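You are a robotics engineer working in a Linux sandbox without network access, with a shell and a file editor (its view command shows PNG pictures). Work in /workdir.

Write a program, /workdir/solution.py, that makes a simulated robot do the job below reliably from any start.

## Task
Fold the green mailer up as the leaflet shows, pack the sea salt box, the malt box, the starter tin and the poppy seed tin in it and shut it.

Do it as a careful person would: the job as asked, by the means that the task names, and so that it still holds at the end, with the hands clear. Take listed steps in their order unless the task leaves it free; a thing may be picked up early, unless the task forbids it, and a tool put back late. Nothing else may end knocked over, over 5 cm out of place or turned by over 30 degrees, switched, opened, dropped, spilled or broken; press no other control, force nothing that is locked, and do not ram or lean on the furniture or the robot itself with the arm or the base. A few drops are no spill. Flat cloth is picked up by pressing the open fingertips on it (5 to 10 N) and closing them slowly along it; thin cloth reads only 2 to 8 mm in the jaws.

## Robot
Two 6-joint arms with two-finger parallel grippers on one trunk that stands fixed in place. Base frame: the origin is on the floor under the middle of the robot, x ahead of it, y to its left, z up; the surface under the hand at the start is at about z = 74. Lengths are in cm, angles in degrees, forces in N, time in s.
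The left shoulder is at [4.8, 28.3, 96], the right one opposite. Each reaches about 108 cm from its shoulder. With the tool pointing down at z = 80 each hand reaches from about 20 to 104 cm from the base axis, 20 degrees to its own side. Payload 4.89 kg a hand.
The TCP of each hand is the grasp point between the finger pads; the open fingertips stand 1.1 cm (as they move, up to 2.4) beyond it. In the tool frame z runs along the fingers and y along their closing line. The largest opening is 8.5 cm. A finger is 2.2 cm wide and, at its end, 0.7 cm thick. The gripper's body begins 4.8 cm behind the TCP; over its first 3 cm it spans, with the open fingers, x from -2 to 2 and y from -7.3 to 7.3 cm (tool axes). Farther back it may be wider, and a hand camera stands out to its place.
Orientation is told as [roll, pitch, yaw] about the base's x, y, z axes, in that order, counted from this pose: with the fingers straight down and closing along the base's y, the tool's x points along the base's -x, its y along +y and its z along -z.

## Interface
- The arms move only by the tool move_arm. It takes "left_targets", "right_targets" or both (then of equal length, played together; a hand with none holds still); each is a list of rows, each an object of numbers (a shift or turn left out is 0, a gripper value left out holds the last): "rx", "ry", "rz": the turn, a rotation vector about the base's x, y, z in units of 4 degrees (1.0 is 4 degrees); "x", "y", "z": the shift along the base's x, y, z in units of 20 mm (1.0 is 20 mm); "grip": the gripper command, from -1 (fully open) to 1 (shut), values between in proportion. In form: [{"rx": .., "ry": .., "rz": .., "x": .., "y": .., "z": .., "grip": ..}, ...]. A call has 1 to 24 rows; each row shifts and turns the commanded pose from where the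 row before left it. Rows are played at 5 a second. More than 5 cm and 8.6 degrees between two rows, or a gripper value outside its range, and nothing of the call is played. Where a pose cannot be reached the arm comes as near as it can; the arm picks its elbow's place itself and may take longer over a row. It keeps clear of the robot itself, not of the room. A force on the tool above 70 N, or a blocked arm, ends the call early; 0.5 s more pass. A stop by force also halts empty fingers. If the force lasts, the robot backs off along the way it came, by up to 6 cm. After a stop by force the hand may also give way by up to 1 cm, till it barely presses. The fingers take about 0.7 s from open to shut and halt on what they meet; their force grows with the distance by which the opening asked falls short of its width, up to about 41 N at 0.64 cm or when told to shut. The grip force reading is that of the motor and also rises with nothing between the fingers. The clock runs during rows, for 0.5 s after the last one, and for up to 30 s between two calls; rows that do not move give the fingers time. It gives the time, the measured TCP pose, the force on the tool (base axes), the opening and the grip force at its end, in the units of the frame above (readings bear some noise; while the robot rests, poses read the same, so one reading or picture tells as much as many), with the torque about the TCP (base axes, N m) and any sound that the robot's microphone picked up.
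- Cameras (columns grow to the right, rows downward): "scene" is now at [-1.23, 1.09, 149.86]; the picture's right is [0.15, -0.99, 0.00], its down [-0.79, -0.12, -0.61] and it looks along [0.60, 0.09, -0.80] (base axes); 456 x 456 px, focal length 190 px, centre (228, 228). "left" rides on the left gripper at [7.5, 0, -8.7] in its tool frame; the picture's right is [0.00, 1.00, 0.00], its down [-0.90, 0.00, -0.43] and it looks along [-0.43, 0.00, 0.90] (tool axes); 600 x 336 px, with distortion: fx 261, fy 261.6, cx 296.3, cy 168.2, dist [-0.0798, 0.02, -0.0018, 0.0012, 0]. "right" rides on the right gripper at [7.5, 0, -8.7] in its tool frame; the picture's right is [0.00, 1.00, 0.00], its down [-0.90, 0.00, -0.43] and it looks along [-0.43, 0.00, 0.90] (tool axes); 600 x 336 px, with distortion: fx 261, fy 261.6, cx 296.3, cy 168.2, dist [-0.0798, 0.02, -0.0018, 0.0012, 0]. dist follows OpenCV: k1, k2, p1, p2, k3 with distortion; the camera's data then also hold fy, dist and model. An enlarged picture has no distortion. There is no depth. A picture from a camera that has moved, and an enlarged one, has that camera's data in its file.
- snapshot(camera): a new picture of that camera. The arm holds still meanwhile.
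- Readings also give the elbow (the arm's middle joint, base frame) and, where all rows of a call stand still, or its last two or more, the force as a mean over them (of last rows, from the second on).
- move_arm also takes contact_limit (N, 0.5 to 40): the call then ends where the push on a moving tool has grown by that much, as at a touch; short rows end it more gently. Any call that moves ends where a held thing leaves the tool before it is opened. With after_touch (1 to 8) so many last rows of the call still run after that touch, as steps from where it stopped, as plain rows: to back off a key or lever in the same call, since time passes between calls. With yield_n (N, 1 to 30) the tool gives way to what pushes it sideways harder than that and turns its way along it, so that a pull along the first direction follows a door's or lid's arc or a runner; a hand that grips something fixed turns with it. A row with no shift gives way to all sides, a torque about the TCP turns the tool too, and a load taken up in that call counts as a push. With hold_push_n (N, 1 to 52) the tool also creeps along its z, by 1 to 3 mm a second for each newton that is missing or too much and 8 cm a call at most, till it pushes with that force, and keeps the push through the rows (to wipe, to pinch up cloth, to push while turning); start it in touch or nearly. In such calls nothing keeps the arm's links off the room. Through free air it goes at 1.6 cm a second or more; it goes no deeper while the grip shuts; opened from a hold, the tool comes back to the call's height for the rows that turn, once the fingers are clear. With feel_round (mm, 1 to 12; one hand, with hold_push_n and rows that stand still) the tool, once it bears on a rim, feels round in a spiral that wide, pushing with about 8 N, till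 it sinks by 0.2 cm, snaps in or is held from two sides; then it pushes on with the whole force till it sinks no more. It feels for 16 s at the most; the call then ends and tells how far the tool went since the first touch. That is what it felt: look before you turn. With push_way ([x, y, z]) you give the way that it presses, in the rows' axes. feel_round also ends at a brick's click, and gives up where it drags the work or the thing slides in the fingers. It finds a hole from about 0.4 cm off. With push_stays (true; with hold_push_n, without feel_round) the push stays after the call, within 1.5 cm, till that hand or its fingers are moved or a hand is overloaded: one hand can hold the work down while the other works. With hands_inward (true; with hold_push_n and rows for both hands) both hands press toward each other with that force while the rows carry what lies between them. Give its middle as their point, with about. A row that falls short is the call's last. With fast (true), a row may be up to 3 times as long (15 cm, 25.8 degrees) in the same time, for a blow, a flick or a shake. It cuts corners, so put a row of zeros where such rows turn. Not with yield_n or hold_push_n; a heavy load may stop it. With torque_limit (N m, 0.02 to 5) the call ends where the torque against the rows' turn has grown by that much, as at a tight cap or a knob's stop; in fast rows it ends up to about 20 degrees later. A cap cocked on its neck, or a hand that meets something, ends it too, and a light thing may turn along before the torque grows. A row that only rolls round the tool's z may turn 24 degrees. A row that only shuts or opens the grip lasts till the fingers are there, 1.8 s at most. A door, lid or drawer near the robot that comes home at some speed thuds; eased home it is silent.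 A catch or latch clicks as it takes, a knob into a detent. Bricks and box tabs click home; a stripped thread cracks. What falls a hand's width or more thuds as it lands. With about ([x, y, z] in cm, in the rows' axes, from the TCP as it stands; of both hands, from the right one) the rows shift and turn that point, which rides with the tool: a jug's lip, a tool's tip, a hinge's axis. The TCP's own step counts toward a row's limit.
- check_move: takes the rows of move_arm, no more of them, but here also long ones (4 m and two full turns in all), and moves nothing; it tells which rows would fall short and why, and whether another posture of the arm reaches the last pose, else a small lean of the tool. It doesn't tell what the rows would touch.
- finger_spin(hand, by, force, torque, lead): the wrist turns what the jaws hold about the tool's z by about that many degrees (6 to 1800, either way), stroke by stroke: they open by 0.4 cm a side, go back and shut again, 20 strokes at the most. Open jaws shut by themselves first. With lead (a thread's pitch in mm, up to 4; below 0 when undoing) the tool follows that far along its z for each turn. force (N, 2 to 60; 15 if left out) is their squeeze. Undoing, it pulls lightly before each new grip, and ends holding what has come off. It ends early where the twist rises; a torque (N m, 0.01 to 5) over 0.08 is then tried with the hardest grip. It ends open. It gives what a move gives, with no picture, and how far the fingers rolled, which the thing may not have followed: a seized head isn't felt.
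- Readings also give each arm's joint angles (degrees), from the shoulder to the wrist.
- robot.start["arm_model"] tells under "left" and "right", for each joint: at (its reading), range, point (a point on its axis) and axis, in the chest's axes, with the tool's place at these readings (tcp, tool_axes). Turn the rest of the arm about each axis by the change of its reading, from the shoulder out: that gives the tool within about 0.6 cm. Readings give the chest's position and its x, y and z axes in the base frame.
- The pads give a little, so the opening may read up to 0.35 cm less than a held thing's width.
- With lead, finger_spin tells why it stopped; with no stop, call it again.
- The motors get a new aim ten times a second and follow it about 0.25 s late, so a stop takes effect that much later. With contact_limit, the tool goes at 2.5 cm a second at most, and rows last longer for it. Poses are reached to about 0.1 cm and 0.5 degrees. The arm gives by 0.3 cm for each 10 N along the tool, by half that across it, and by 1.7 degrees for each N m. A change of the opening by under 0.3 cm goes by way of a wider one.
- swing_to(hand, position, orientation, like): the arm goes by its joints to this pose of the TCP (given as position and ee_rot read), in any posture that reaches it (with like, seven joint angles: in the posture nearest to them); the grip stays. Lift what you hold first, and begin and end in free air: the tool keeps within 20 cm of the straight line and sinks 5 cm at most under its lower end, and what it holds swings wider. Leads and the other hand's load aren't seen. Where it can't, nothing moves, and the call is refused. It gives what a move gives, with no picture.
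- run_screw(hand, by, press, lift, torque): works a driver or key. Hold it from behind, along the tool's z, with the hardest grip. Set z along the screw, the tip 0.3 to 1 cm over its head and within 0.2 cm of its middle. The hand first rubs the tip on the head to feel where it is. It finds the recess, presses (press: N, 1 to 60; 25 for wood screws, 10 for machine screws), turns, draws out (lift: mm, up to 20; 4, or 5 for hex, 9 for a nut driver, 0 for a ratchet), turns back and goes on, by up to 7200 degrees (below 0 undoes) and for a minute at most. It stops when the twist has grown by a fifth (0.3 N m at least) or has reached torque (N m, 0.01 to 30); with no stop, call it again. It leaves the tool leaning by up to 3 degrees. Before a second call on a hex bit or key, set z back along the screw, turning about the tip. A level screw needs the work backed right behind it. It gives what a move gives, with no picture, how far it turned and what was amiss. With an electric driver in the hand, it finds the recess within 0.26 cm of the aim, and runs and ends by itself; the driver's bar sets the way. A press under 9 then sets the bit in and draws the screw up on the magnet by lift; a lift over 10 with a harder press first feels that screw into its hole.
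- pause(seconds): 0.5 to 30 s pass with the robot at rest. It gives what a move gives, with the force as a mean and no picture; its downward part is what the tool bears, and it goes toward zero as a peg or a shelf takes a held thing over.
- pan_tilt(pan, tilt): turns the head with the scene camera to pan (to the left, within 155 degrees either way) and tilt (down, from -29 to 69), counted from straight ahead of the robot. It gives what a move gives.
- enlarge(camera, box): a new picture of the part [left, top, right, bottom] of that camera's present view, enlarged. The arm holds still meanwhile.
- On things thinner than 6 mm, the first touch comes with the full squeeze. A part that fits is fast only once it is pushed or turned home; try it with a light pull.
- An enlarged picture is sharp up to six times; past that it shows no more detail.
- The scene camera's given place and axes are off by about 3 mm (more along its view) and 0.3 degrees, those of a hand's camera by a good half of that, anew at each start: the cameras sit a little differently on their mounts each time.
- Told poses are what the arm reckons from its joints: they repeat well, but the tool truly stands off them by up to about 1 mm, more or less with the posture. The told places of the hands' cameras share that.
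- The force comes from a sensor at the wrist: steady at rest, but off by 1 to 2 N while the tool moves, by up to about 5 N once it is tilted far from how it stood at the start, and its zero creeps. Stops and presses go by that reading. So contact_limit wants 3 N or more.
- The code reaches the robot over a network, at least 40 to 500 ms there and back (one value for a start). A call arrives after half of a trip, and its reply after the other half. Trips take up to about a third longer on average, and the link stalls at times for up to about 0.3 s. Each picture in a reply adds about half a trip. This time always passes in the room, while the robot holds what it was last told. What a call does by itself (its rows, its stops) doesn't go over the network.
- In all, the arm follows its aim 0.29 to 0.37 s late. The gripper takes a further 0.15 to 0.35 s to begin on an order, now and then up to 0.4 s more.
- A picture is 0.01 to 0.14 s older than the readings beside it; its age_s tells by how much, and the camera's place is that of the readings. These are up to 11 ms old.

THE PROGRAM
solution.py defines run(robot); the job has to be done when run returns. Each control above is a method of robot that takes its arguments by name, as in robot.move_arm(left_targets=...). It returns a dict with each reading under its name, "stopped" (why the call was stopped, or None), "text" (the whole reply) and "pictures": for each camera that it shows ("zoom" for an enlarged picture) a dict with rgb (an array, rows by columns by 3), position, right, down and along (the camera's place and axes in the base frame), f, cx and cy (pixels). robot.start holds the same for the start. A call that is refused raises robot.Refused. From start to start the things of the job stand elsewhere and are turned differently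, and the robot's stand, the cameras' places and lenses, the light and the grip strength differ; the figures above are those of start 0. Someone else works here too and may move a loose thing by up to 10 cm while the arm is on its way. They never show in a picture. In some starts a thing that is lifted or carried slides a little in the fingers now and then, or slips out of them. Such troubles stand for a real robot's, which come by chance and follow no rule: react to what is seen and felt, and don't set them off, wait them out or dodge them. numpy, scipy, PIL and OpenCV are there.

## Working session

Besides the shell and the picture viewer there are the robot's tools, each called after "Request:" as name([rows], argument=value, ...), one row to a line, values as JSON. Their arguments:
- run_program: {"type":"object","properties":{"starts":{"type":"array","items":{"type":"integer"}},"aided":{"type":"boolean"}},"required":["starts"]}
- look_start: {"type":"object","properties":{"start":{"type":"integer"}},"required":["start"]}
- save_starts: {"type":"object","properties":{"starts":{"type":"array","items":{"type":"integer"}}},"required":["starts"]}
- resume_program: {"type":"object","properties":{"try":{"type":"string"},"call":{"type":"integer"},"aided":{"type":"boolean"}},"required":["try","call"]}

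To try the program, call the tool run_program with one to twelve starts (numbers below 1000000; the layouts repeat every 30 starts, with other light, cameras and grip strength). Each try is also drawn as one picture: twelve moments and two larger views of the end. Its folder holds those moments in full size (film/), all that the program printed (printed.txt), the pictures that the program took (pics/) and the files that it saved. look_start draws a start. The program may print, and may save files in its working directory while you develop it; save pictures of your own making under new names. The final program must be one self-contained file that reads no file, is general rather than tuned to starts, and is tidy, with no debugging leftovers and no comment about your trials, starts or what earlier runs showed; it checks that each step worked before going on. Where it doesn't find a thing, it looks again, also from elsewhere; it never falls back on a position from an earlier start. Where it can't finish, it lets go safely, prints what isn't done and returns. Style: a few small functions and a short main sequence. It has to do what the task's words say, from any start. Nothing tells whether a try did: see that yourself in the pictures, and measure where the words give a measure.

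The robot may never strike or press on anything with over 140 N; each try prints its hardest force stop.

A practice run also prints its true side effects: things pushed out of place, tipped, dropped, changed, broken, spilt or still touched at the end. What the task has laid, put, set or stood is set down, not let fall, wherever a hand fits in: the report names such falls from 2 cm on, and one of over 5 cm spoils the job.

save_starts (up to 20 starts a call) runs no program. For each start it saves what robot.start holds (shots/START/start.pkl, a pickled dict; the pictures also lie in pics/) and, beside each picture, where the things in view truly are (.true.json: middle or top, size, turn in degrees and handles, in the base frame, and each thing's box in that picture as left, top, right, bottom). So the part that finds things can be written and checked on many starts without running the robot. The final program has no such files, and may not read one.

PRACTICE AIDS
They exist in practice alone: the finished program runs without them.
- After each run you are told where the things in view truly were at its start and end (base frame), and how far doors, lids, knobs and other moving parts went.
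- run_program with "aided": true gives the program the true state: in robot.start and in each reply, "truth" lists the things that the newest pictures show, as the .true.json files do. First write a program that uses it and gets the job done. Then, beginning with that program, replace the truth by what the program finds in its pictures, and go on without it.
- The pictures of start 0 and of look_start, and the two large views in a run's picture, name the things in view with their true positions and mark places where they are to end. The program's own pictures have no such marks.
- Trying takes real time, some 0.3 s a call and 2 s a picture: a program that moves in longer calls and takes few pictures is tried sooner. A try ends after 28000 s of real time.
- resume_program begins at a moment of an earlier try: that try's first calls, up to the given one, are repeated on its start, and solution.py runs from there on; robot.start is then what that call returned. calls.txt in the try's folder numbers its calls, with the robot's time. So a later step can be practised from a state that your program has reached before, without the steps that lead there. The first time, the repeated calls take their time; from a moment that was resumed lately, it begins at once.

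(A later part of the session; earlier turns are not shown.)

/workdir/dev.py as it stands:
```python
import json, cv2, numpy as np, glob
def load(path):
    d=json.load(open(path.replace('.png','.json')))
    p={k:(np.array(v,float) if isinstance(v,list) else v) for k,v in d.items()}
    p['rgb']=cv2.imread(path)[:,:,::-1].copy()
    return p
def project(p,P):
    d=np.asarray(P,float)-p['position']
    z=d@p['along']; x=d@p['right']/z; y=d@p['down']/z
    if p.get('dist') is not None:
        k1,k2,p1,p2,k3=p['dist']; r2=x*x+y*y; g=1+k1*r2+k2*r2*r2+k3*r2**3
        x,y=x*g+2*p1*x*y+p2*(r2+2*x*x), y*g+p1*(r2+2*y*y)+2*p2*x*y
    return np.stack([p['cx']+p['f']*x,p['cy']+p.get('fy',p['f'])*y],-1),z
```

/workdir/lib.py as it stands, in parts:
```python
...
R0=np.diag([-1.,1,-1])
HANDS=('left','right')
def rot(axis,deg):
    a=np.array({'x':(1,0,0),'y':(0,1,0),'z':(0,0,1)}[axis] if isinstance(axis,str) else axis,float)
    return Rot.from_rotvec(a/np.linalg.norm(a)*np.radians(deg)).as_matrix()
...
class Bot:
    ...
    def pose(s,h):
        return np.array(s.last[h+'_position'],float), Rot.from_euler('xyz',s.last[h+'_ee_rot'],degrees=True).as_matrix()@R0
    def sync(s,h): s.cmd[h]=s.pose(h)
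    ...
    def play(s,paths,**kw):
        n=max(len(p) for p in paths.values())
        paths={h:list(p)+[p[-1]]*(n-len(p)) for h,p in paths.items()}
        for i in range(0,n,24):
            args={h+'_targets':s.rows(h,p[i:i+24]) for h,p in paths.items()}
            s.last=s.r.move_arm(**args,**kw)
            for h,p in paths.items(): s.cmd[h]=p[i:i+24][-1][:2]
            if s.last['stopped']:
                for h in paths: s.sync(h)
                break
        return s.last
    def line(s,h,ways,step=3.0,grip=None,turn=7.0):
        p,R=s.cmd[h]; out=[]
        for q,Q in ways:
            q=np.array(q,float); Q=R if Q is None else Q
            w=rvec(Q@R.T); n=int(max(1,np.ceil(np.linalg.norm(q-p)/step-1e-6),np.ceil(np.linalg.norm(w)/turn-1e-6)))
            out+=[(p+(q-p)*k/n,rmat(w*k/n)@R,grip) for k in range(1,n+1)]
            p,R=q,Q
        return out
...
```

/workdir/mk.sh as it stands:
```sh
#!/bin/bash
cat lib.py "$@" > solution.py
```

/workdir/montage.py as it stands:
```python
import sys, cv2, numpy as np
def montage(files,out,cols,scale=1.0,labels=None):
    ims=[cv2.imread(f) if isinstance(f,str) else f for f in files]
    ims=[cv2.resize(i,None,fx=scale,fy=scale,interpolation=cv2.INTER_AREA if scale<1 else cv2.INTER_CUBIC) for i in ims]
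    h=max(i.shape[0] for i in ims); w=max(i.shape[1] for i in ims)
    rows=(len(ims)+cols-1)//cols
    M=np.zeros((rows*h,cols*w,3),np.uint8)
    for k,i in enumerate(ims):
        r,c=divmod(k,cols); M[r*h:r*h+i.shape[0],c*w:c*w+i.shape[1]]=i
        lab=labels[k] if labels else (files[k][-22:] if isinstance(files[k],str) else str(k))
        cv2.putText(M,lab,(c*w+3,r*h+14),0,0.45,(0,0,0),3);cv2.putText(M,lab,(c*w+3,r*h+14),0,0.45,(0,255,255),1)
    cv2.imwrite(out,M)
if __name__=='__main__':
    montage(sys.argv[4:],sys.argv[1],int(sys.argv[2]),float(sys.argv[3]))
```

Request:
run_program(starts=[13])

```text
start 13: the program ran to its end; ended at 37 s after 22 calls; force stops 0; side effects: none; picture: runs/005_start13/film.png
truly, at the start (base frame, cm): green mailer middle [73.3, -0.8, 74.1], turned -92.0 degrees; sea salt box middle [98.5, 17.3, 74.9], turned -87.0 degrees; green mailer inside top [73.7, -0.8, 74.3], turned -92.0 degrees; malt box middle [95.3, -21.2, 74.9], turned -102.0 degrees; starter tin middle [73.9, 34.3, 74.9], turned 20.0 degrees; poppy seed tin middle [79.3, -27.0, 74.9], turned -51.0 degrees; green mailer right inner wall middle [72.7, -19.9, 74.1], turned to 0.0 degrees (shut 90.0, open 0.0); green mailer right wall top middle [72.8, -16.6, 74.1], turned to 0.0 degrees (shut 90.0, open 0.0); green mailer right front ear middle [64.6, -11.9, 74.1], turned to -0.0 degrees (shut 90.0, open 0.0); green mailer right outer wall middle [72.9, -13.2, 74.1], turned to -0.0 degrees (shut 90.0, open 0.0); green mailer right back ear middle [81.2, -12.5, 74.1], turned to 0.0 degrees (shut 90.0, open 0.0); green mailer left front ear middle [65.3, 10.8, 74.1], turned to -0.0 degrees (shut 90.0, open 0.0); green mailer front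 wall middle [64.8, -0.6, 74.1], turned to 0.0 degrees (shut 90.0, open 0.0); green mailer left wall top middle [73.7, 14.9, 74.1], turned to 0.0 degrees (shut 90.0, open 0.0); green mailer left inner wall middle [73.8, 18.3, 74.1], turned to 0.0 degrees (shut 90.0, open 0.0); green mailer left outer wall middle [73.6, 11.6, 74.1], turned to -0.0 degrees (shut 90.0, open 0.0)
truly, at the end (base frame, cm): green mailer middle [73.3, -0.8, 74.1], turned -92.0 degrees; sea salt box middle [98.5, 17.3, 74.9], turned -87.0 degrees; green mailer inside top [73.7, -0.8, 74.3], turned -92.0 degrees; malt box middle [95.3, -21.2, 74.9], turned -102.0 degrees; starter tin middle [73.9, 34.3, 74.9], turned 20.0 degrees; poppy seed tin middle [79.3, -27.0, 74.9], turned -51.0 degrees; green mailer right inner wall middle [72.7, -19.9, 74.1], turned to 0.0 degrees (shut 90.0, open 0.0); green mailer right front ear middle [64.6, -11.9, 74.1], turned to -0.0 degrees (shut 90.0, open 0.0); green mailer right wall top middle [72.8, -16.6, 74.1], turned to 0.0 degrees (shut 90.0, open 0.0); green mailer right outer wall middle [72.9, -13.2, 74.1], turned to -0.0 degrees (shut 90.0, open 0.0); green mailer right back ear middle [81.2, -12.5, 74.1], turned to 0.0 degrees (shut 90.0, open 0.0); green mailer front wall middle [64.8, -0.6, 74.1], turned to 0.0 degrees (shut 90.0, open 0.0); green mailer back wall middle [81.7, -1.1, 74.1], turned to -0.0 degrees (shut 90.0, open 0.0); green mailer right lid wing middle [89.7, -11.8, 74.1], turned to 0.0 degrees (shut 90.0, open 0.0); green mailer left front ear middle [65.3, 10.8, 74.1], turned to -0.0 degrees (shut 90.0, open 0.0); green mailer left outer wall middle [73.6, 11.6, 74.1], turned to -0.0 degrees (shut 90.0, open 0.0)
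truly, parts that move: green mailer right inner wall turns from 90 (shut) to 0 (open) degrees: 0 at the start, 0 to 0 on the way, 0 at the end; green mailer right wall top turns from 90 (shut) to 0 (open) degrees: 0 at the start, 0 to 0 on the way, 0 at the end; green mailer right front ear turns from 90 (shut) to 0 (open) degrees: -0 at the start, -0 to -0 on the way, -0 at the end; green mailer right outer wall turns from 90 (shut) to 0 (open) degrees: -0 at the start, -0 to -0 on the way, -0 at the end; green mailer right back ear turns from 90 (shut) to 0 (open) degrees: 0 at the start, 0 to 0 on the way, 0 at the end; green mailer left front ear turns from 90 (shut) to 0 (open) degrees: -0 at the start, -0 to -0 on the way, -0 at the end; green mailer front wall turns from 90 (shut) to 0 (open) degrees: 0 at the start, 0 to 0 on the way, 0 at the end; green mailer left wall top turns from 90 (shut) to 0 (open) degrees: 0 at the start, 0 to 0 on the way, 0 at the end
]
left_ee_rot: [-0.4, -64.2, -89.5]
left_wrist_force: [0.1, 0.4, -1.3]
left_moment: [-0.22, 0.08, 0.0]
left_width: 8.51
left_gripper_force: 0.1
left_joint angles: [-8.1, 21.7, 0.0, 102.6, 108.1, 26.9, -107.9]
left_elbow: [21.61, 43.51, 135.51]
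right_position: [65.08, -19.95, 76.39]
right_ee_rot: [0.0, -0.1, 0.0]
right_wrist_force: [-0.8, -0.2, 0.1]
right_moment: [0.04, -0.11, 0.03]
right_width: 0.0
right_gripper_force: 22.0
right_joint angles: [8.2, 37.0, 0.0, 101.4, 138.5, 90.0, 8.2]
right_elbow: [31.2, -37.71, 129.89]
right joints allow a turn about the tool's z of: [160.0, -180.0]
chest position: [-0.01, 0.0, 96.0]
chest axes: [[1.0, 0.0, 0.0], [0.0, 1.0, 0.0], [0.0, 0.0, 1.0]]
head pan, tilt: [4.2, 40.9]
stopped in row 9 (right hand): the force on the tool changed by as much as was asked; the commanded pose now lies on the row's line, as far along as the tool got
press t=29.7 | l: err [-0.03  0.05  0.11] 0.3d F [-0.5  0.4 -1.4] w 8.51 | r: err [0.   0.   0.29] 0.0d F [-2.4 -0.7  6.7] w 0.0
hold t=31.3 | l: err [-0.03  0.05  0.11] 0.3d F [-0.5  0.4 -1.4] w 8.51 | r: err [0.   0.   0.29] 0.0d F [-2.4 -0.4  6.8] w 0.0
hold t=32.8 | l: err [-0.03  0.05  0.11] 0.3d F [ 0.   0.6 -1.5] w 8.51 | r: err [0.   0.   0.29] 0.0d F [-2.3 -0.8  6.5] w 0.0
hold t=34.3 | l: err [-0.03  0.05  0.11] 0.3d F [-0.3  0.4 -1.5] w 8.51 | r: err [0.   0.   0.29] 0.0d F [-2.4 -0.6  6.5] w 0.0
clock: 34.3
left_position: [64.97, 15.05, 100.11]
left_ee_rot: [-0.4, -64.2, -89.6]
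left_wrist_force: [-0.3, 0.4, -1.5]
left_mean force: [-0.28, 0.39, -1.43]
left_moment: [-0.24, 0.05, 0.05]
left_width: 8.51
left_gripper_force: 0.1
left_joint angles: [-8.1, 21.7, 0.0, 102.6, 108.1, 26.9, -107.9]
left_elbow: [21.61, 43.51, 135.51]
right_position: [65.08, -19.95, 76.38]
right_ee_rot: [0.0, -0.1, 0.0]
right_wrist_force: [-2.4, -0.6, 6.5]
right_mean force: [-2.36, -0.63, 6.69]
right_moment: [0.01, 0.02, 0.02]
right_width: 0.0
right_gripper_force: 22.4
right_joint angles: [8.2, 37.1, 0.0, 101.4, 138.5, 90.0, 8.2]
right_elbow: [31.3, -37.7, 129.9]
right joints allow a turn about the tool's z of: [160.0, -180.0]
chest position: [-0.03, 0.0, 96.0]
chest axes: [[1.0, 0.0, 0.0002], [0.0, 1.0, 0.0], [-0.0002, 0.0, 1.0]]
head pan, tilt: [4.2, 40.9]
other t=35.4 | l: err [-0.08  0.06  0.09] 0.3d F [-0.6  0.6 -1.2] w 8.51 | r: err [0.   0.   0.29] 0.0d F [-1.8 -0.5  6.2] w 0.0
up t=36.7 | l: err [-0.06  0.04  0.07] 0.3d F [-0.2  0.5 -1.3] w 8.51 | r: err [-0.04 -0.01 -0.05] 0.0d F [-1.1  0.2 -0.9] w 0.0
```

```bash
cd /workdir; grep -E '^(a|g|above|touch) ' runs/005_start13/printed.txt; ls runs/005_start13/pics/*.png; python3 montage.py v/a.png 3 1.0 $(ls runs/005_start13/pics/*.png | grep -v 000_)
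```

```text
a t=4.0 | l: err [-0.06  0.04  0.08] 0.2d F [-0.7  0.6 -1.1] w 8.51 | r: err [0.07 0.04 0.  ] 0.2d F [-0.8 -0.1 -0.1] w 8.51
g t=5.9 | l: err [-0.06  0.05  0.08] 0.3d F [-0.6  0.7 -1.1] w 8.51 | r: err [0.08 0.04 0.  ] 0.3d F [0.1 0.1 0.1] w 8.51
g t=9.3 | l: err [-0.06  0.05  0.08] 0.3d F [-0.6  0.5 -1.2] w 8.51 | r: err [0.08 0.04 0.  ] 0.3d F [ 0.2 -0.1  0.4] w 4.28
g t=12.6 | l: err [-0.06  0.05  0.08] 0.3d F [-0.6  0.7 -1. ] w 8.51 | r: err [0.08 0.04 0.  ] 0.3d F [-0.1  0.3  0.2] w 0.0
g t=17.0 | l: err [-0.06  0.05  0.08] 0.3d F [-0.7  0.7 -1.1] w 8.51 | r: err [0.08 0.05 0.  ] 0.3d F [-0.5  0.1  0.1] w 0.0
g t=20.9 | l: err [-0.06  0.05  0.08] 0.3d F [-0.4  0.6 -1. ] w 8.51 | r: err [0.08 0.05 0.04] 0.1d F [-0.5  0.5 -0.7] w 0.0
above t=26.0 | l: err [-0.01  0.05  0.1 ] 0.3d F [-0.1  0.6 -1.5] w 8.51 | r: err [0.07 0.07 0.02] 0.0d F [-0.2 -0.5 -0.2] w 0.0
touch t=28.6 | l: err [-0.01  0.05  0.1 ] 0.3d F [ 0.1  0.4 -1.3] w 8.51 | r: err [0. 0. 0.] 0.0d F [-0.8 -0.2  0.1] w 0.0 | STOP stopped in row 9 (right hand): the force on the tool changed by as much as was asked; the commanded pose now lies on the row's line, as far along as t
runs/005_start13/pics/000_left.png
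runs/005_start13/pics/000_right.png
runs/005_start13/pics/000_scene.png
runs/005_start13/pics/004_zoom.png
runs/005_start13/pics/005_left.png
runs/005_start13/pics/007_zoom.png
runs/005_start13/pics/008_left.png
runs/005_start13/pics/011_zoom.png
runs/005_start13/pics/012_left.png
runs/005_start13/pics/014_left.png
runs/005_start13/pics/017_left.png
```

View /workdir/v/a.png

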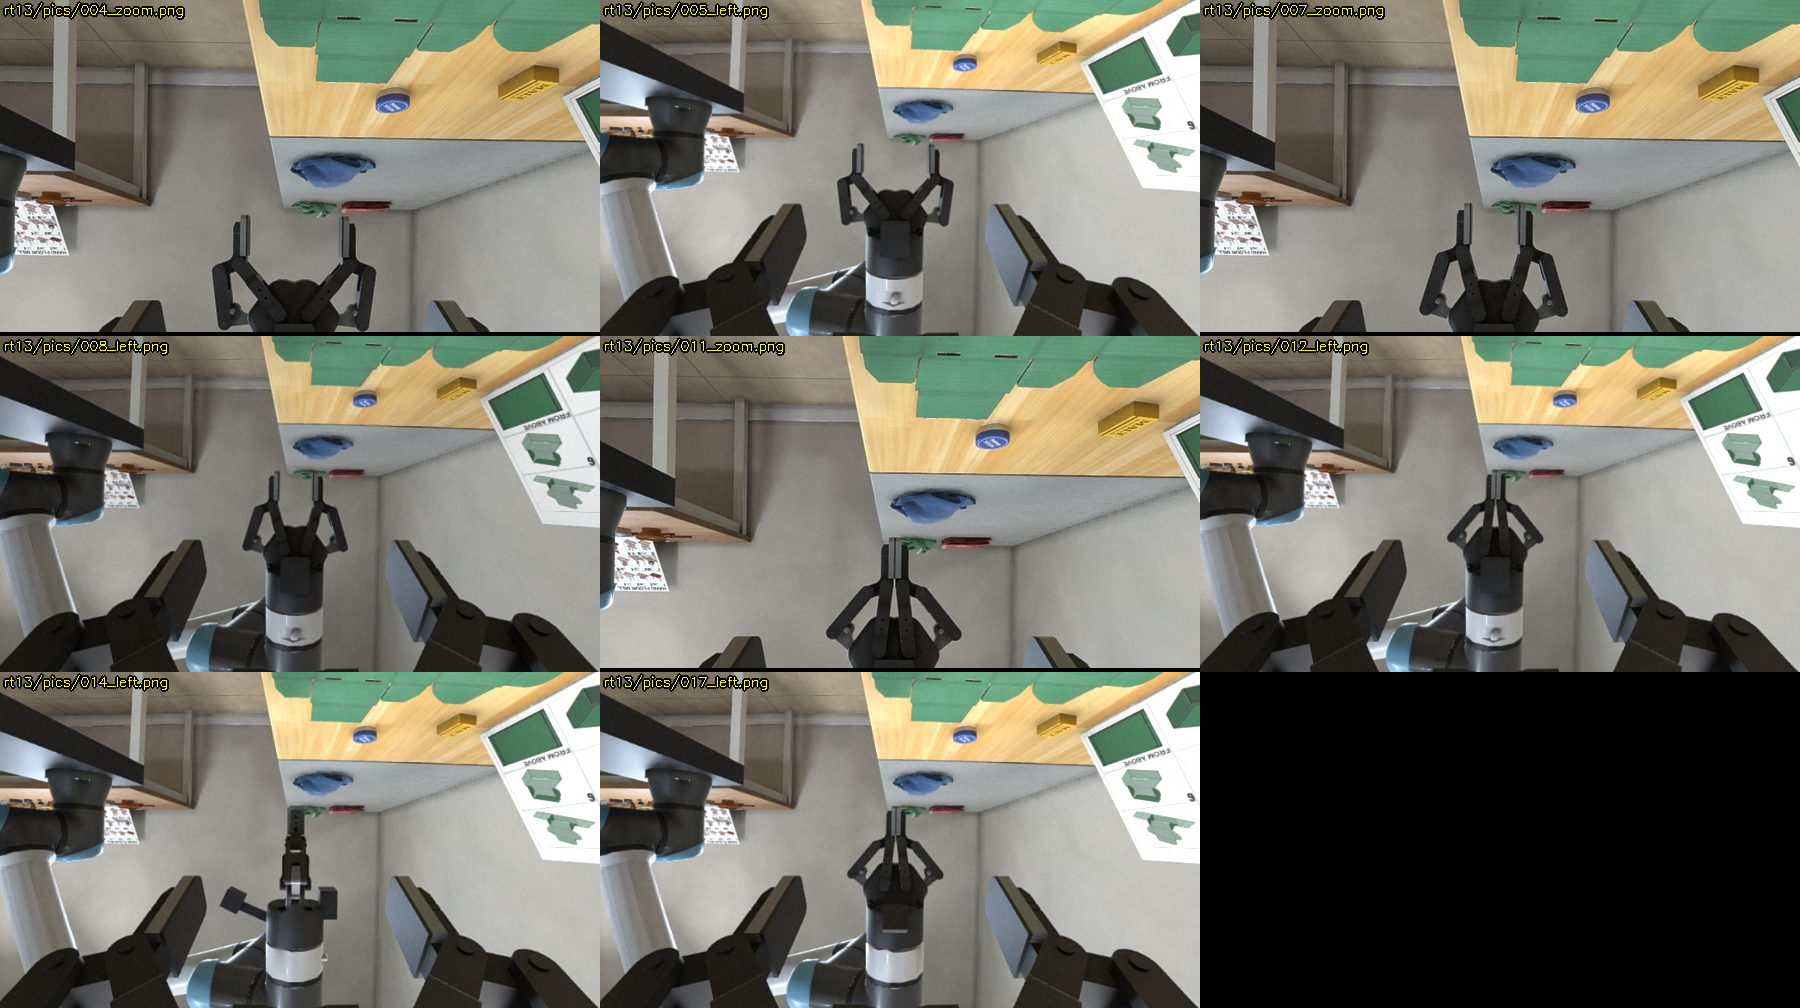

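```bash
cd /workdir; python3 -c "
from dev import *
from montage import montage
ims=[]
for f,yo in (('004_zoom',1.1),('011_zoom',1.1),('012_left',1.5),('014_left',1.1)):
    S=22
    xs=np.arange(-10,10,1/S); zs=np.arange(28,-4,-1/S)
    xx,zz=np.meshgrid(xs,zs)
    P=np.stack([65.08+xx,np.full(xx.shape,-7.96+yo),95+zz],-1)
    p=load(f'runs/005_start13/pics/{f}.png'); q,z=project(p,P); q=q.astype(np.float32)-0.5
    out=cv2.remap(p['rgb'],q[...,0],q[...,1],cv2.INTER_CUBIC)
    out=(255*(out/255.)**0.55).astype(np.uint8)
    o=out.copy()
    for u in range(-10,10,2):
        x=int((u+10)*S); cv2.line(o,(x,0),(x,o.shape[0]),(255,255,0),1); cv2.putText(out,str(u),(x+2,o.shape[0]-5),0,0.4,(255,0,0),1)
    for v in range(-4,28,2):
        y=int((28-v)*S); cv2.line(o,(0,y),(o.shape[1],y),(255,255,0),1); cv2.putText(out,str(v),(2,y-2),0,0.4,(255,0,0),1)
    ims.append(cv2.addWeighted(out,0.8,o,0.2,0)[...,::-1].copy())
montage(ims,'v/a.png',4)
"
```

```text
(no output)
```

View /workdir/v/a.png

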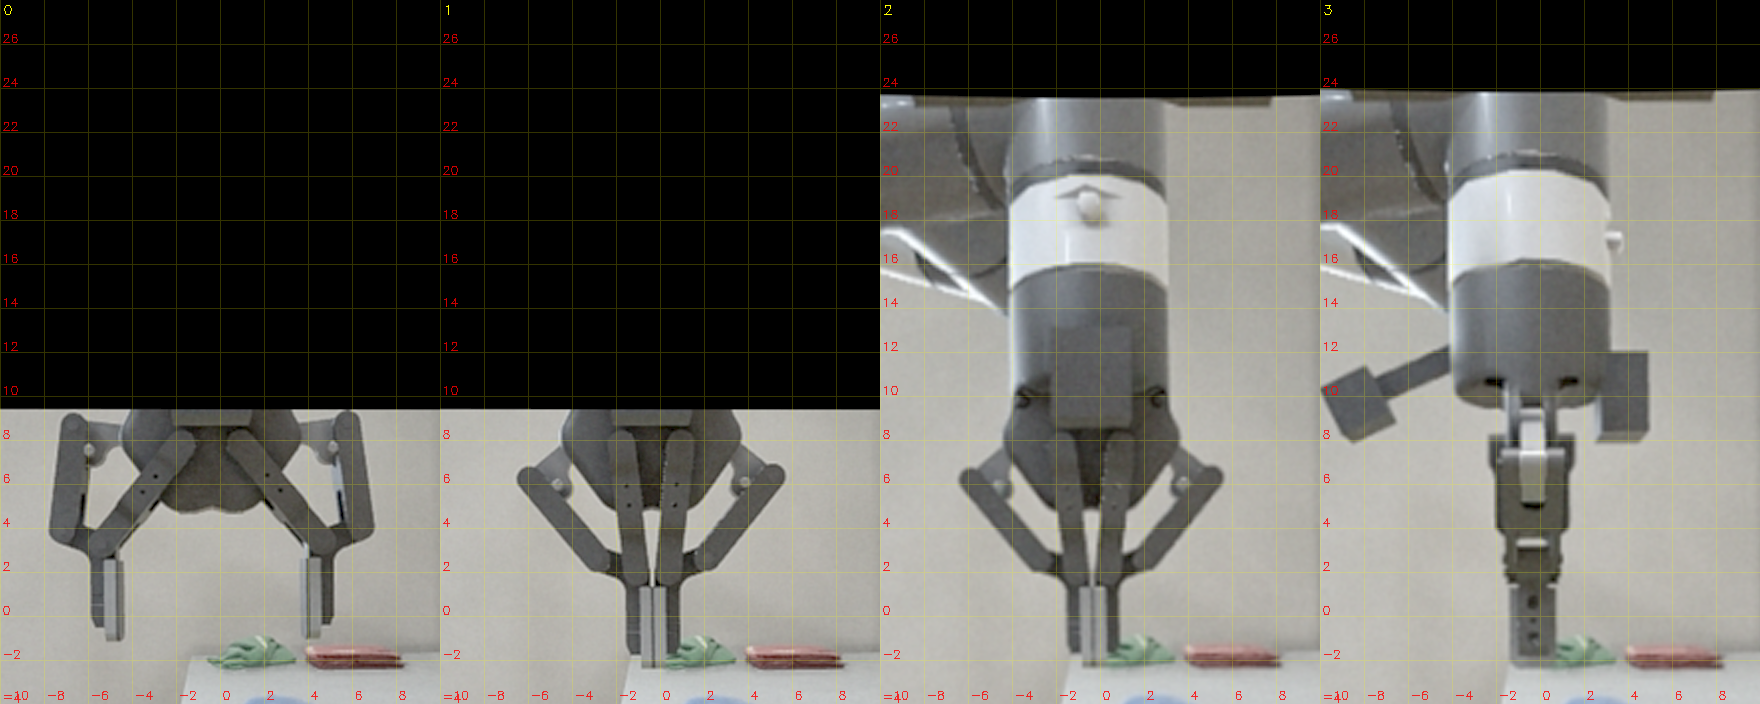

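```bash
cd /workdir
cat > xl.py <<'EOF'
TIP=2.39
def tool(cam,lean=0,deg=0):
    """mailer frame; cam: azimuth of the camera side; lean: azimuth toward which the hand leans"""
    R=rot('z',cam+180)@R0
    a=np.radians(lean)
    return rot((-np.sin(a),np.cos(a),0),deg)@R
def low(R,hy=0.7):
    return 1.1*abs(R[2,0])+hy*abs(R[2,1])
class X(Bot):
    def __init__(s,robot):
        Bot.__init__(s,robot); s.things={}; s.take(robot.start); s.frame()
    def take(s,r):
        s.new={t['name'].replace('green mailer ',''):t for t in r.get('truth',[])}; s.things.update(s.new)
    def frame(s):
        m=s.things['green mailer']; s.M=rot('z',m['yaw']); s.o=np.array([*m['centre'][:2],74.0])
    def W(s,tip,R):
        return (s.o+s.M@(np.array(tip,float)-R[:,2]*TIP), s.M@R)
    def tip(s,h,cmd=False):
        p,R=s.cmd[h] if cmd else s.pose(h)
        return s.M.T@(p+R[:,2]*TIP-s.o)
    def ori(s,h): return s.M.T@s.cmd[h][1]
    def path(s,h,ways,step=3.0,grip=None):
        R=s.ori(h); out=[]
        for w in ways:
            if len(w)==2: w,R=w
            out.append(s.W(w,R))
        return s.line(h,out,step,grip)
    def mv(s,h,ways,step=3.0,grip=None,**kw):
        return s.play({h:s.path(h,ways,step,grip)},**kw)
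    def mv2(s,l,r,step=3.0,gl=None,gr=None,**kw):
        return s.play({'left':s.path('left',l,step,gl),'right':s.path('right',r,step,gr)},**kw)
    def rel(s,h,d,step=3.0,**kw): return s.mv(h,[s.tip(h,True)+d],step,**kw)
    def st(s,tag,hs=HANDS):
        o=[f"{tag} t={s.last['clock']}"]
        f=lambda a,n:' '.join(f'{x:.{n}f}' for x in a)
        for h in hs:
            e=s.tip(h)-s.tip(h,True)
            o.append(f"{h[0]}: [{f(s.tip(h),2)}] F[{f(s.M.T@s.force(h),1)}]"+(f" ERR[{f(e,2)}]" if np.linalg.norm(e)>0.4 else ''))
        if s.last['stopped'] and 'as much as was asked' not in s.last['stopped']: o.append('STOP '+str(s.last['stopped'])[:250])
        for l in s.last['text'].split('\n'):
            if 'sound' in l or 'heard' in l or 'click' in l: o.append(l)
        print(' | '.join(o))
    def look(s,tag,cams=('scene',)):
        seen={}
        for c in cams:
            if c=='scene':
                P=s.r.start['pictures'].get('scene') if not hasattr(s,'sc') else s.sc
                if P is None: P=s.r.snapshot(camera='scene')['pictures']['scene']
                s.sc=P
                d=s.o+s.M@[0,4,4]-P['position']; z=d@P['along']; x=P['cx']+P['f']*(d@P['right'])/z; y=P['cy']+P['f']*(d@P['down'])/z; w=P['f']*26/z
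                r=s.r.enlarge(camera='scene',box=[int(x-w),int(y-w),int(x+w),int(y+w)])
            else: r=s.r.snapshot(camera=c)
            s.take(r); seen.update(s.new)
        ab=lambda n:''.join(w[0] for w in n.split()).upper() if n not in('lid',) else 'LID'
        m=s.things['green mailer']
        print(f"  LOOK {tag}: m={np.round(s.M.T@(np.array(m['centre'])-s.o),1)} yaw {m['yaw']} tilt {m['tilt']} ",' '.join(f"{ab(n)}={t['now']:.0f}" for n,t in sorted(seen.items()) if 'now' in t))
def arc(r,deg): return r*np.cos(np.radians(deg)), r*np.sin(np.radians(deg))
EOF
cat > e2.py <<'EOF'
def run(robot):
    b=X(robot)
    RL=tool(0,180,40); RR=tool(-90,0,0)
    b.mv2([((-5,1,12),RL)],[((5,-13.3,12),RR)],gl=1,gr=1); b.st('pre')
    b.mv2([((-5,1,2),RL)],[((5,-13.3,1),RR)]); b.st('pre')
    b.rel('left',(0,0,-2),0.25,contact_limit=4); b.st('touch')
    b.rel('left',(0,0,-0.4)); b.st('press')
    b.rel('right',(0,0,-2),0.25,contact_limit=4); b.st('touch')
    b.rel('right',(0,0,0.06)); b.st('up')
    b.rel('right',(0,1.5,0),0.15,contact_limit=3); b.st('edge')
    b.look('edge',('scene','left','right'))
    p=b.tip('right',True)
    for a in (3,6,10,15,20,30,45):
        c,s=arc(6.1,a)
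        b.mv('right',[p+(0,6.1-c+0.08+0.004*a,s*0.8)],0.5); b.st(f'a{a}')
    b.look('45',('scene','left','right'))
    for a in (60,75,90):
        c,s=arc(6.1,a)
        b.mv('right',[(5,-5.4-c-1.1-0.15,4.0)],1); b.st(f'a{a}')
    b.look('90',('scene','left'))
    b.mv('right',[(5,-13.3,4.0)],1); b.st('back')
    b.look('rel90',('left',))
    robot.pause(seconds=20)
    b.look('rel90',('left',))
    for top in (110,130,150):
        w=[(5,-13.3,4.0),(5,-6.65,4.0)]
        for a in range(100,top+1,10):
            c,s=arc(4.5,a); w.append((5,-5.4-c-1.1-0.15,s+0.2))
        b.mv('right',w,1.5); b.st('fold')
        b.look(f'{top}',('left',))
        b.mv('right',w[::-1],1.5)
        b.look(f'rel{top}',('left',))
    robot.pause(seconds=30)
    b.look('rel',('left',))
EOF
./mk.sh xl.py e2.py
```

```text
(no output)
```

Request:
run_program(starts=[13], aided=true)

```text
start 13: the program ran to its end; ended at 106 s after 43 calls; force stops 0; side effects: kit box is still touched; picture: runs/006_start13/film.png
truly, at the start (base frame, cm): green mailer middle [73.3, -0.8, 74.1], turned -92.0 degrees; sea salt box middle [98.5, 17.3, 74.9], turned -87.0 degrees; green mailer inside top [73.7, -0.8, 74.3], turned -92.0 degrees; malt box middle [95.3, -21.2, 74.9], turned -102.0 degrees; starter tin middle [73.9, 34.3, 74.9], turned 20.0 degrees; poppy seed tin middle [79.3, -27.0, 74.9], turned -51.0 degrees; green mailer right inner wall middle [72.7, -19.9, 74.1], turned to 0.0 degrees (shut 90.0, open 0.0); green mailer right wall top middle [72.8, -16.6, 74.1], turned to 0.0 degrees (shut 90.0, open 0.0); green mailer right front ear middle [64.6, -11.9, 74.1], turned to -0.0 degrees (shut 90.0, open 0.0); green mailer right outer wall middle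 [72.9, -13.2, 74.1], turned to -0.0 degrees (shut 90.0, open 0.0); green mailer right back ear middle [81.2, -12.5, 74.1], turned to 0.0 degrees (shut 90.0, open 0.0); green mailer left front ear middle [65.3, 10.8, 74.1], turned to -0.0 degrees (shut 90.0, open 0.0); green mailer front wall middle [64.8, -0.6, 74.1], turned to 0.0 degrees (shut 90.0, open 0.0); green mailer left wall top middle [73.7, 14.9, 74.1], turned to 0.0 degrees (shut 90.0, open 0.0); green mailer left inner wall middle [73.8, 18.3, 74.1], turned to 0.0 degrees (shut 90.0, open 0.0); green mailer left outer wall middle [73.6, 11.6, 74.1], turned to -0.0 degrees (shut 90.0, open 0.0)
truly, at the end (base frame, cm): green mailer middle [74.0, -0.8, 74.1], turned -89.0 degrees; sea salt box middle [98.5, 17.3, 74.9], turned -87.0 degrees; green mailer inside top [74.4, -0.8, 74.3], turned -89.0 degrees; starter tin middle [73.9, 34.3, 74.9], turned 20.0 degrees; poppy seed tin middle [79.3, -27.0, 74.9], turned -51.0 degrees; green mailer left outer wall middle [73.9, 11.6, 74.1], turned to 0.0 degrees (shut 90.0, open 0.0); green mailer left back ear middle [82.2, 10.6, 74.2], turned to 0.0 degrees (shut 90.0, open 0.0); green mailer front wall middle [65.6, -0.9, 74.2], turned to 0.0 degrees (shut 90.0, open 0.0); green mailer left wall top middle [73.8, 14.9, 74.1], turned to -0.0 degrees (shut 90.0, open 0.0); green mailer left front ear middle [65.6, 10.4, 74.2], turned to 0.0 degrees (shut 90.0, open 0.0); green mailer back wall middle [82.5, -0.7, 74.1], turned to 0.0 degrees (shut 90.0, open 0.0); green mailer right front ear middle [65.9, -12.3, 74.2], turned to -0.0 degrees (shut 90.0, open 0.0); green mailer left inner wall middle [73.8, 18.3, 74.1], turned to 0.0 degrees (shut 90.0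, open 0.0); green mailer left lid wing middle [90.7, 9.8, 74.1], turned to 0.0 degrees (shut 90.0, open 0.0); green mailer right outer wall middle [74.2, -13.2, 74.1], turned to -0.0 degrees (shut 90.0, open 0.0); green mailer lid middle [90.8, -0.6, 74.1], turned to -0.0 degrees (shut 90.0, open 0.0)
truly, parts that move: green mailer right inner wall turns from 90 (shut) to 0 (open) degrees: 0 at the start, 0 to 0 on the way, 0 at the end; green mailer right wall top turns from 90 (shut) to 0 (open) degrees: 0 at the start, 0 to 0 on the way, -0 at the end; green mailer right front ear turns from 90 (shut) to 0 (open) degrees: -0 at the start, -0 to -0 on the way, -0 at the end; green mailer right outer wall turns from 90 (shut) to 0 (open) degrees: -0 at the start, -0 to -0 on the way, -0 at the end; green mailer right back ear turns from 90 (shut) to 0 (open) degrees: 0 at the start, 0 to 0 on the way, -0 at the end; green mailer left front ear turns from 90 (shut) to 0 (open) degrees: -0 at the start, -0 to -0 on the way, 0 at the end; green mailer front wall turns from 90 (shut) to 0 (open) degrees: 0 at the start, 0 to 0 on the way, 0 at the end; green mailer left wall top turns from 90 (shut) to 0 (open) degrees: 0 at the start, 0 to 0 on the way, -0 at the end
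.3 0.3] ERR[0.01 -0.01 0.41] | r: [5.06 -11.37 1.36] F[-0.7 -0.6 -1.1]
a20 t=21.4 | l: [-4.97 0.93 1.12] F[0.1 -0.1 0.3] ERR[0.01 -0.01 0.41] | r: [5.04 -11.17 1.75] F[-0.3 -0.6 -0.8]
a30 t=22.6 | l: [-4.97 0.93 1.12] F[-0.2 -0.2 0.1] ERR[0.01 -0.01 0.41] | r: [5.07 -10.75 2.44] F[-0.5 -0.4 -0.4]
a45 t=24.2 | l: [-4.97 0.93 1.12] F[-0.3 -0.2 0.1] ERR[0.01 -0.01 0.41] | r: [5.05 -9.74 3.51] F[0.1 -0.8 -0.4]
  LOOK 45: m=[-0.   0.7  0.1] yaw -89.0 tilt 0  BW=0 FW=0 LBE=0 LFE=0 LIW=-0 LLW=0 LOW=0 LWT=-0 RFE=0 ROW=-0 RWT=-0
a60 t=26.6 | l: [-4.97 0.93 1.12] F[-0.5 -0.2 0.3] ERR[0.01 -0.01 0.41] | r: [5.06 -9.65 4.02] F[-0.5 -0.9 -0.5]
a75 t=27.9 | l: [-4.97 0.93 1.12] F[-0.2 -0.4 0.5] ERR[0.01 -0.01 0.41] | r: [4.99 -8.18 4.06] F[-0.4 -0.7 -0.4]
a90 t=29.2 | l: [-4.97 0.93 1.12] F[-0.5 -0.4 0.4] ERR[0.01 -0.01 0.41] | r: [5.00 -6.59 4.05] F[-0.6 -0.4 -0.4]
  LOOK 90: m=[-0.   0.7  0.1] yaw -89.0 tilt 0  BW=0 FW=0 LBE=0 LFE=0 LIW=-0 LLW=0 LOW=0 LWT=-0 RFE=0 ROW=-0 RWT=-0
back t=32.5 | l: [-4.98 0.93 1.12] F[-0.2 -0.3 -0.1] ERR[-0.00 -0.01 0.41] | r: [5.04 -13.18 4.04] F[-0.2 -0.2 -0.1]
  LOOK rel90: m=[-0.   0.7  0.1] yaw -89.0 tilt 0  BW=0 FW=0 LBE=0 LFE=0 LIW=-0 LLW=0 LOW=0 LWT=-0 LID=-0 RFE=0 ROW=-0
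  LOOK rel90: m=[-0.   0.7  0.1] yaw -89.0 tilt 0  BW=0 FW=0 LBE=0 LFE=0 LIW=0 LLW=0 LOW=0 LWT=-0 LID=-0 RFE=0 ROW=-0
fold t=56.6 | l: [-4.97 0.93 1.12] F[-0.4 -1.1 0.6] ERR[0.01 -0.01 0.41] | r: [5.06 -5.02 4.43] F[0.2 -0.1 -0.7]
  LOOK 110: m=[-0.   0.7  0.1] yaw -89.0 tilt 0  BW=0 FW=0 LBE=0 LFE=0 LIW=-0 LLW=0 LOW=0 LWT=-0 RFE=0 ROW=-0 RWT=-0
  LOOK rel110: m=[-0.   0.7  0.1] yaw -89.0 tilt 0  BW=0 FW=0 LBE=0 LFE=0 LIW=-0 LLW=0 LOW=0 LWT=-0 LID=-0 RFE=0 ROW=-0
fold t=62.9 | l: [-4.97 0.93 1.12] F[-0.4 -1.0 0.5] ERR[0.01 -0.01 0.41] | r: [5.04 -3.69 3.71] F[-0.1 -0.1 0.1]
  LOOK 130: m=[-0.   0.7  0.1] yaw -89.0 tilt 0  BW=0 FW=0 LBE=0 LFE=0 LIW=0 LOW=0 LWT=-0 RBE=0 RFE=0 ROW=-0 RWT=-0
  LOOK rel130: m=[-0.   0.7  0.1] yaw -89.0 tilt 0  BW=0 FW=0 LBE=0 LFE=0 LIW=0 LLW=0 LOW=0 LWT=-0 LID=-0 RFE=0 ROW=-0
fold t=70.0 | l: [-4.97 0.93 1.12] F[-0.7 -0.7 0.7] ERR[0.01 -0.01 0.41] | r: [5.06 -2.70 2.48] F[-0.2 -0.5 0.3]
  LOOK 150: m=[-0.   0.7  0.1] yaw -89.0 tilt 0  BW=0 FW=0 LBE=0 LFE=0 LIW=0 LOW=0 LWT=-0 RBE=-0 RFE=0 ROW=-0 RWT=-0
  LOOK rel150: m=[-0.   0.7  0.1] yaw -89.0 tilt 0  BW=0 FW=0 LBE=0 LFE=0 LIW=-0 LLW=0 LOW=0 LWT=-0 LID=-0 RFE=0 ROW=-0
  LOOK rel: m=[-0.   0.7  0.1] yaw -89.0 tilt 0  BW=0 FW=0 LBE=0 LFE=0 LIW=0 LLW=0 LOW=0 LWT=-0 LID=-0 RFE=-0 ROW=-0
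```

```bash
cd /workdir; head -12 runs/006_start13/printed.txt;  python3 montage.py v/a.png 3 0.8 $(ls runs/006_start13/pics/*.png | grep -v 000_ | head -6)
```

```text
pre t=3.6 | l: [-4.97 0.95 12.08] F[-0.5 -0.9 -0.6] | r: [5.01 -13.31 12.04] F[-0.1 -0.7 -0.3]
pre t=5.3 | l: [-4.97 0.95 2.03] F[-0.5 -0.4 -0.7] | r: [5.03 -13.23 0.97] F[-0.1 0.1 -0.3]
touch t=7.3 | l: [-4.98 0.94 1.11] F[-0.5 -0.8 0.3] | r: [5.04 -13.24 0.98] F[-0.1 0.2 -0.1]
press t=8.4 | l: [-4.97 0.93 1.09] F[-0.6 -2.7 7.6] | r: [5.04 -13.26 1.00] F[0.1 -0.3 0.0]
touch t=10.5 | l: [-4.97 0.93 1.11] F[-0.3 -0.3 0.1] | r: [5.03 -13.31 -0.02] F[-0.4 0.2 0.2]
up t=11.6 | l: [-4.97 0.93 1.12] F[-0.2 -0.3 -0.2] ERR[0.01 -0.01 0.41] | r: [5.03 -13.31 -0.02] F[-0.7 -0.2 -0.1]
edge t=14.5 | l: [-4.97 0.94 1.12] F[-0.6 -0.9 0.5] ERR[0.01 0.00 0.41] | r: [5.09 -11.75 0.05] F[-0.3 -0.7 -0.3]
  LOOK edge: m=[-0.   0.6  0.1] yaw -90.0 tilt 0  BW=0 FW=0 LBE=0 LFE=0 LIW=-0 LLW=0 LOW=0 LWT=-0 RFE=0 ROW=0
a3 t=16.9 | l: [-4.97 0.94 1.12] F[0.2 -0.4 0.1] ERR[0.01 0.00 0.41] | r: [5.10 -11.67 0.25] F[0.1 -1.2 -1.1]
a6 t=18.0 | l: [-4.97 0.94 1.12] F[-0.1 -0.5 0.1] ERR[0.01 0.00 0.41] | r: [5.09 -11.58 0.54] F[0.2 -0.8 0.2]
a10 t=19.1 | l: [-4.97 0.94 1.12] F[0.2 -0.2 0.0] ERR[0.01 0.00 0.41] | r: [5.06 -11.48 0.85] F[-0.4 -0.2 -0.3]
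a15 t=20.2 | l: [-4.97 0.93 1.12] F[-0.3 -0.3 0.3] ERR[0.01 -0.01 0.41] | r: [5.06 -11.37 1.36] F[-0.7 -0.6 -1.1]
```

View /workdir/v/a.png

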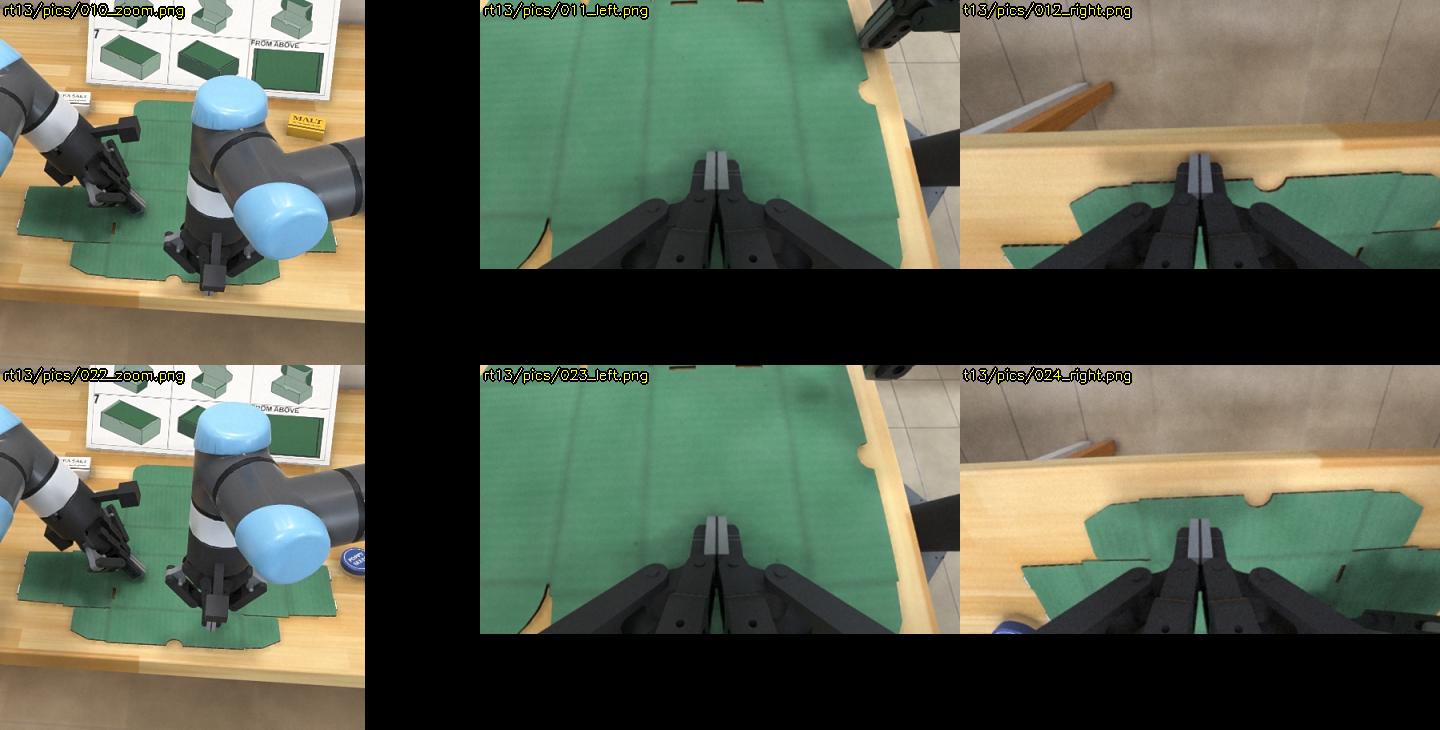

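```bash
cd /workdir; sed -i 's/                for h in paths: s.sync(h)/                for h in HANDS: s.sync(h)/' lib.py
cat >> xl.py <<'EOF'
def hold(b,h,n=14):
    b.rel(h,(0,0,-2),0.25,contact_limit=4)
    b.last=b.r.move_arm(**{h+'_targets':[{'x':0.0}]*6},hold_push_n=n,push_way=[0,0,-1],push_stays=True); b.sync(h); b.st('hold')
EOF
python3 - <<'EOF'
s=open('/workdir/e2.py').read()
s=s.replace("""    b.rel('left',(0,0,-2),0.25,contact_limit=4); b.st('touch')
    b.rel('left',(0,0,-0.4)); b.st('press')
""","    hold(b,'left'); print(b.last['text'].split('\\n')[-1])\n").replace("RL=tool(0,180,40)","RL=tool(0,180,30)").replace("(-5,1,","(-3,1,").replace("(5,","(2.5,").replace("b.look('edge',('scene','left','right'))","")
open('/workdir/e2.py','w').write(s)
EOF
./mk.sh xl.py e2.py
```

```text
(no output)
```

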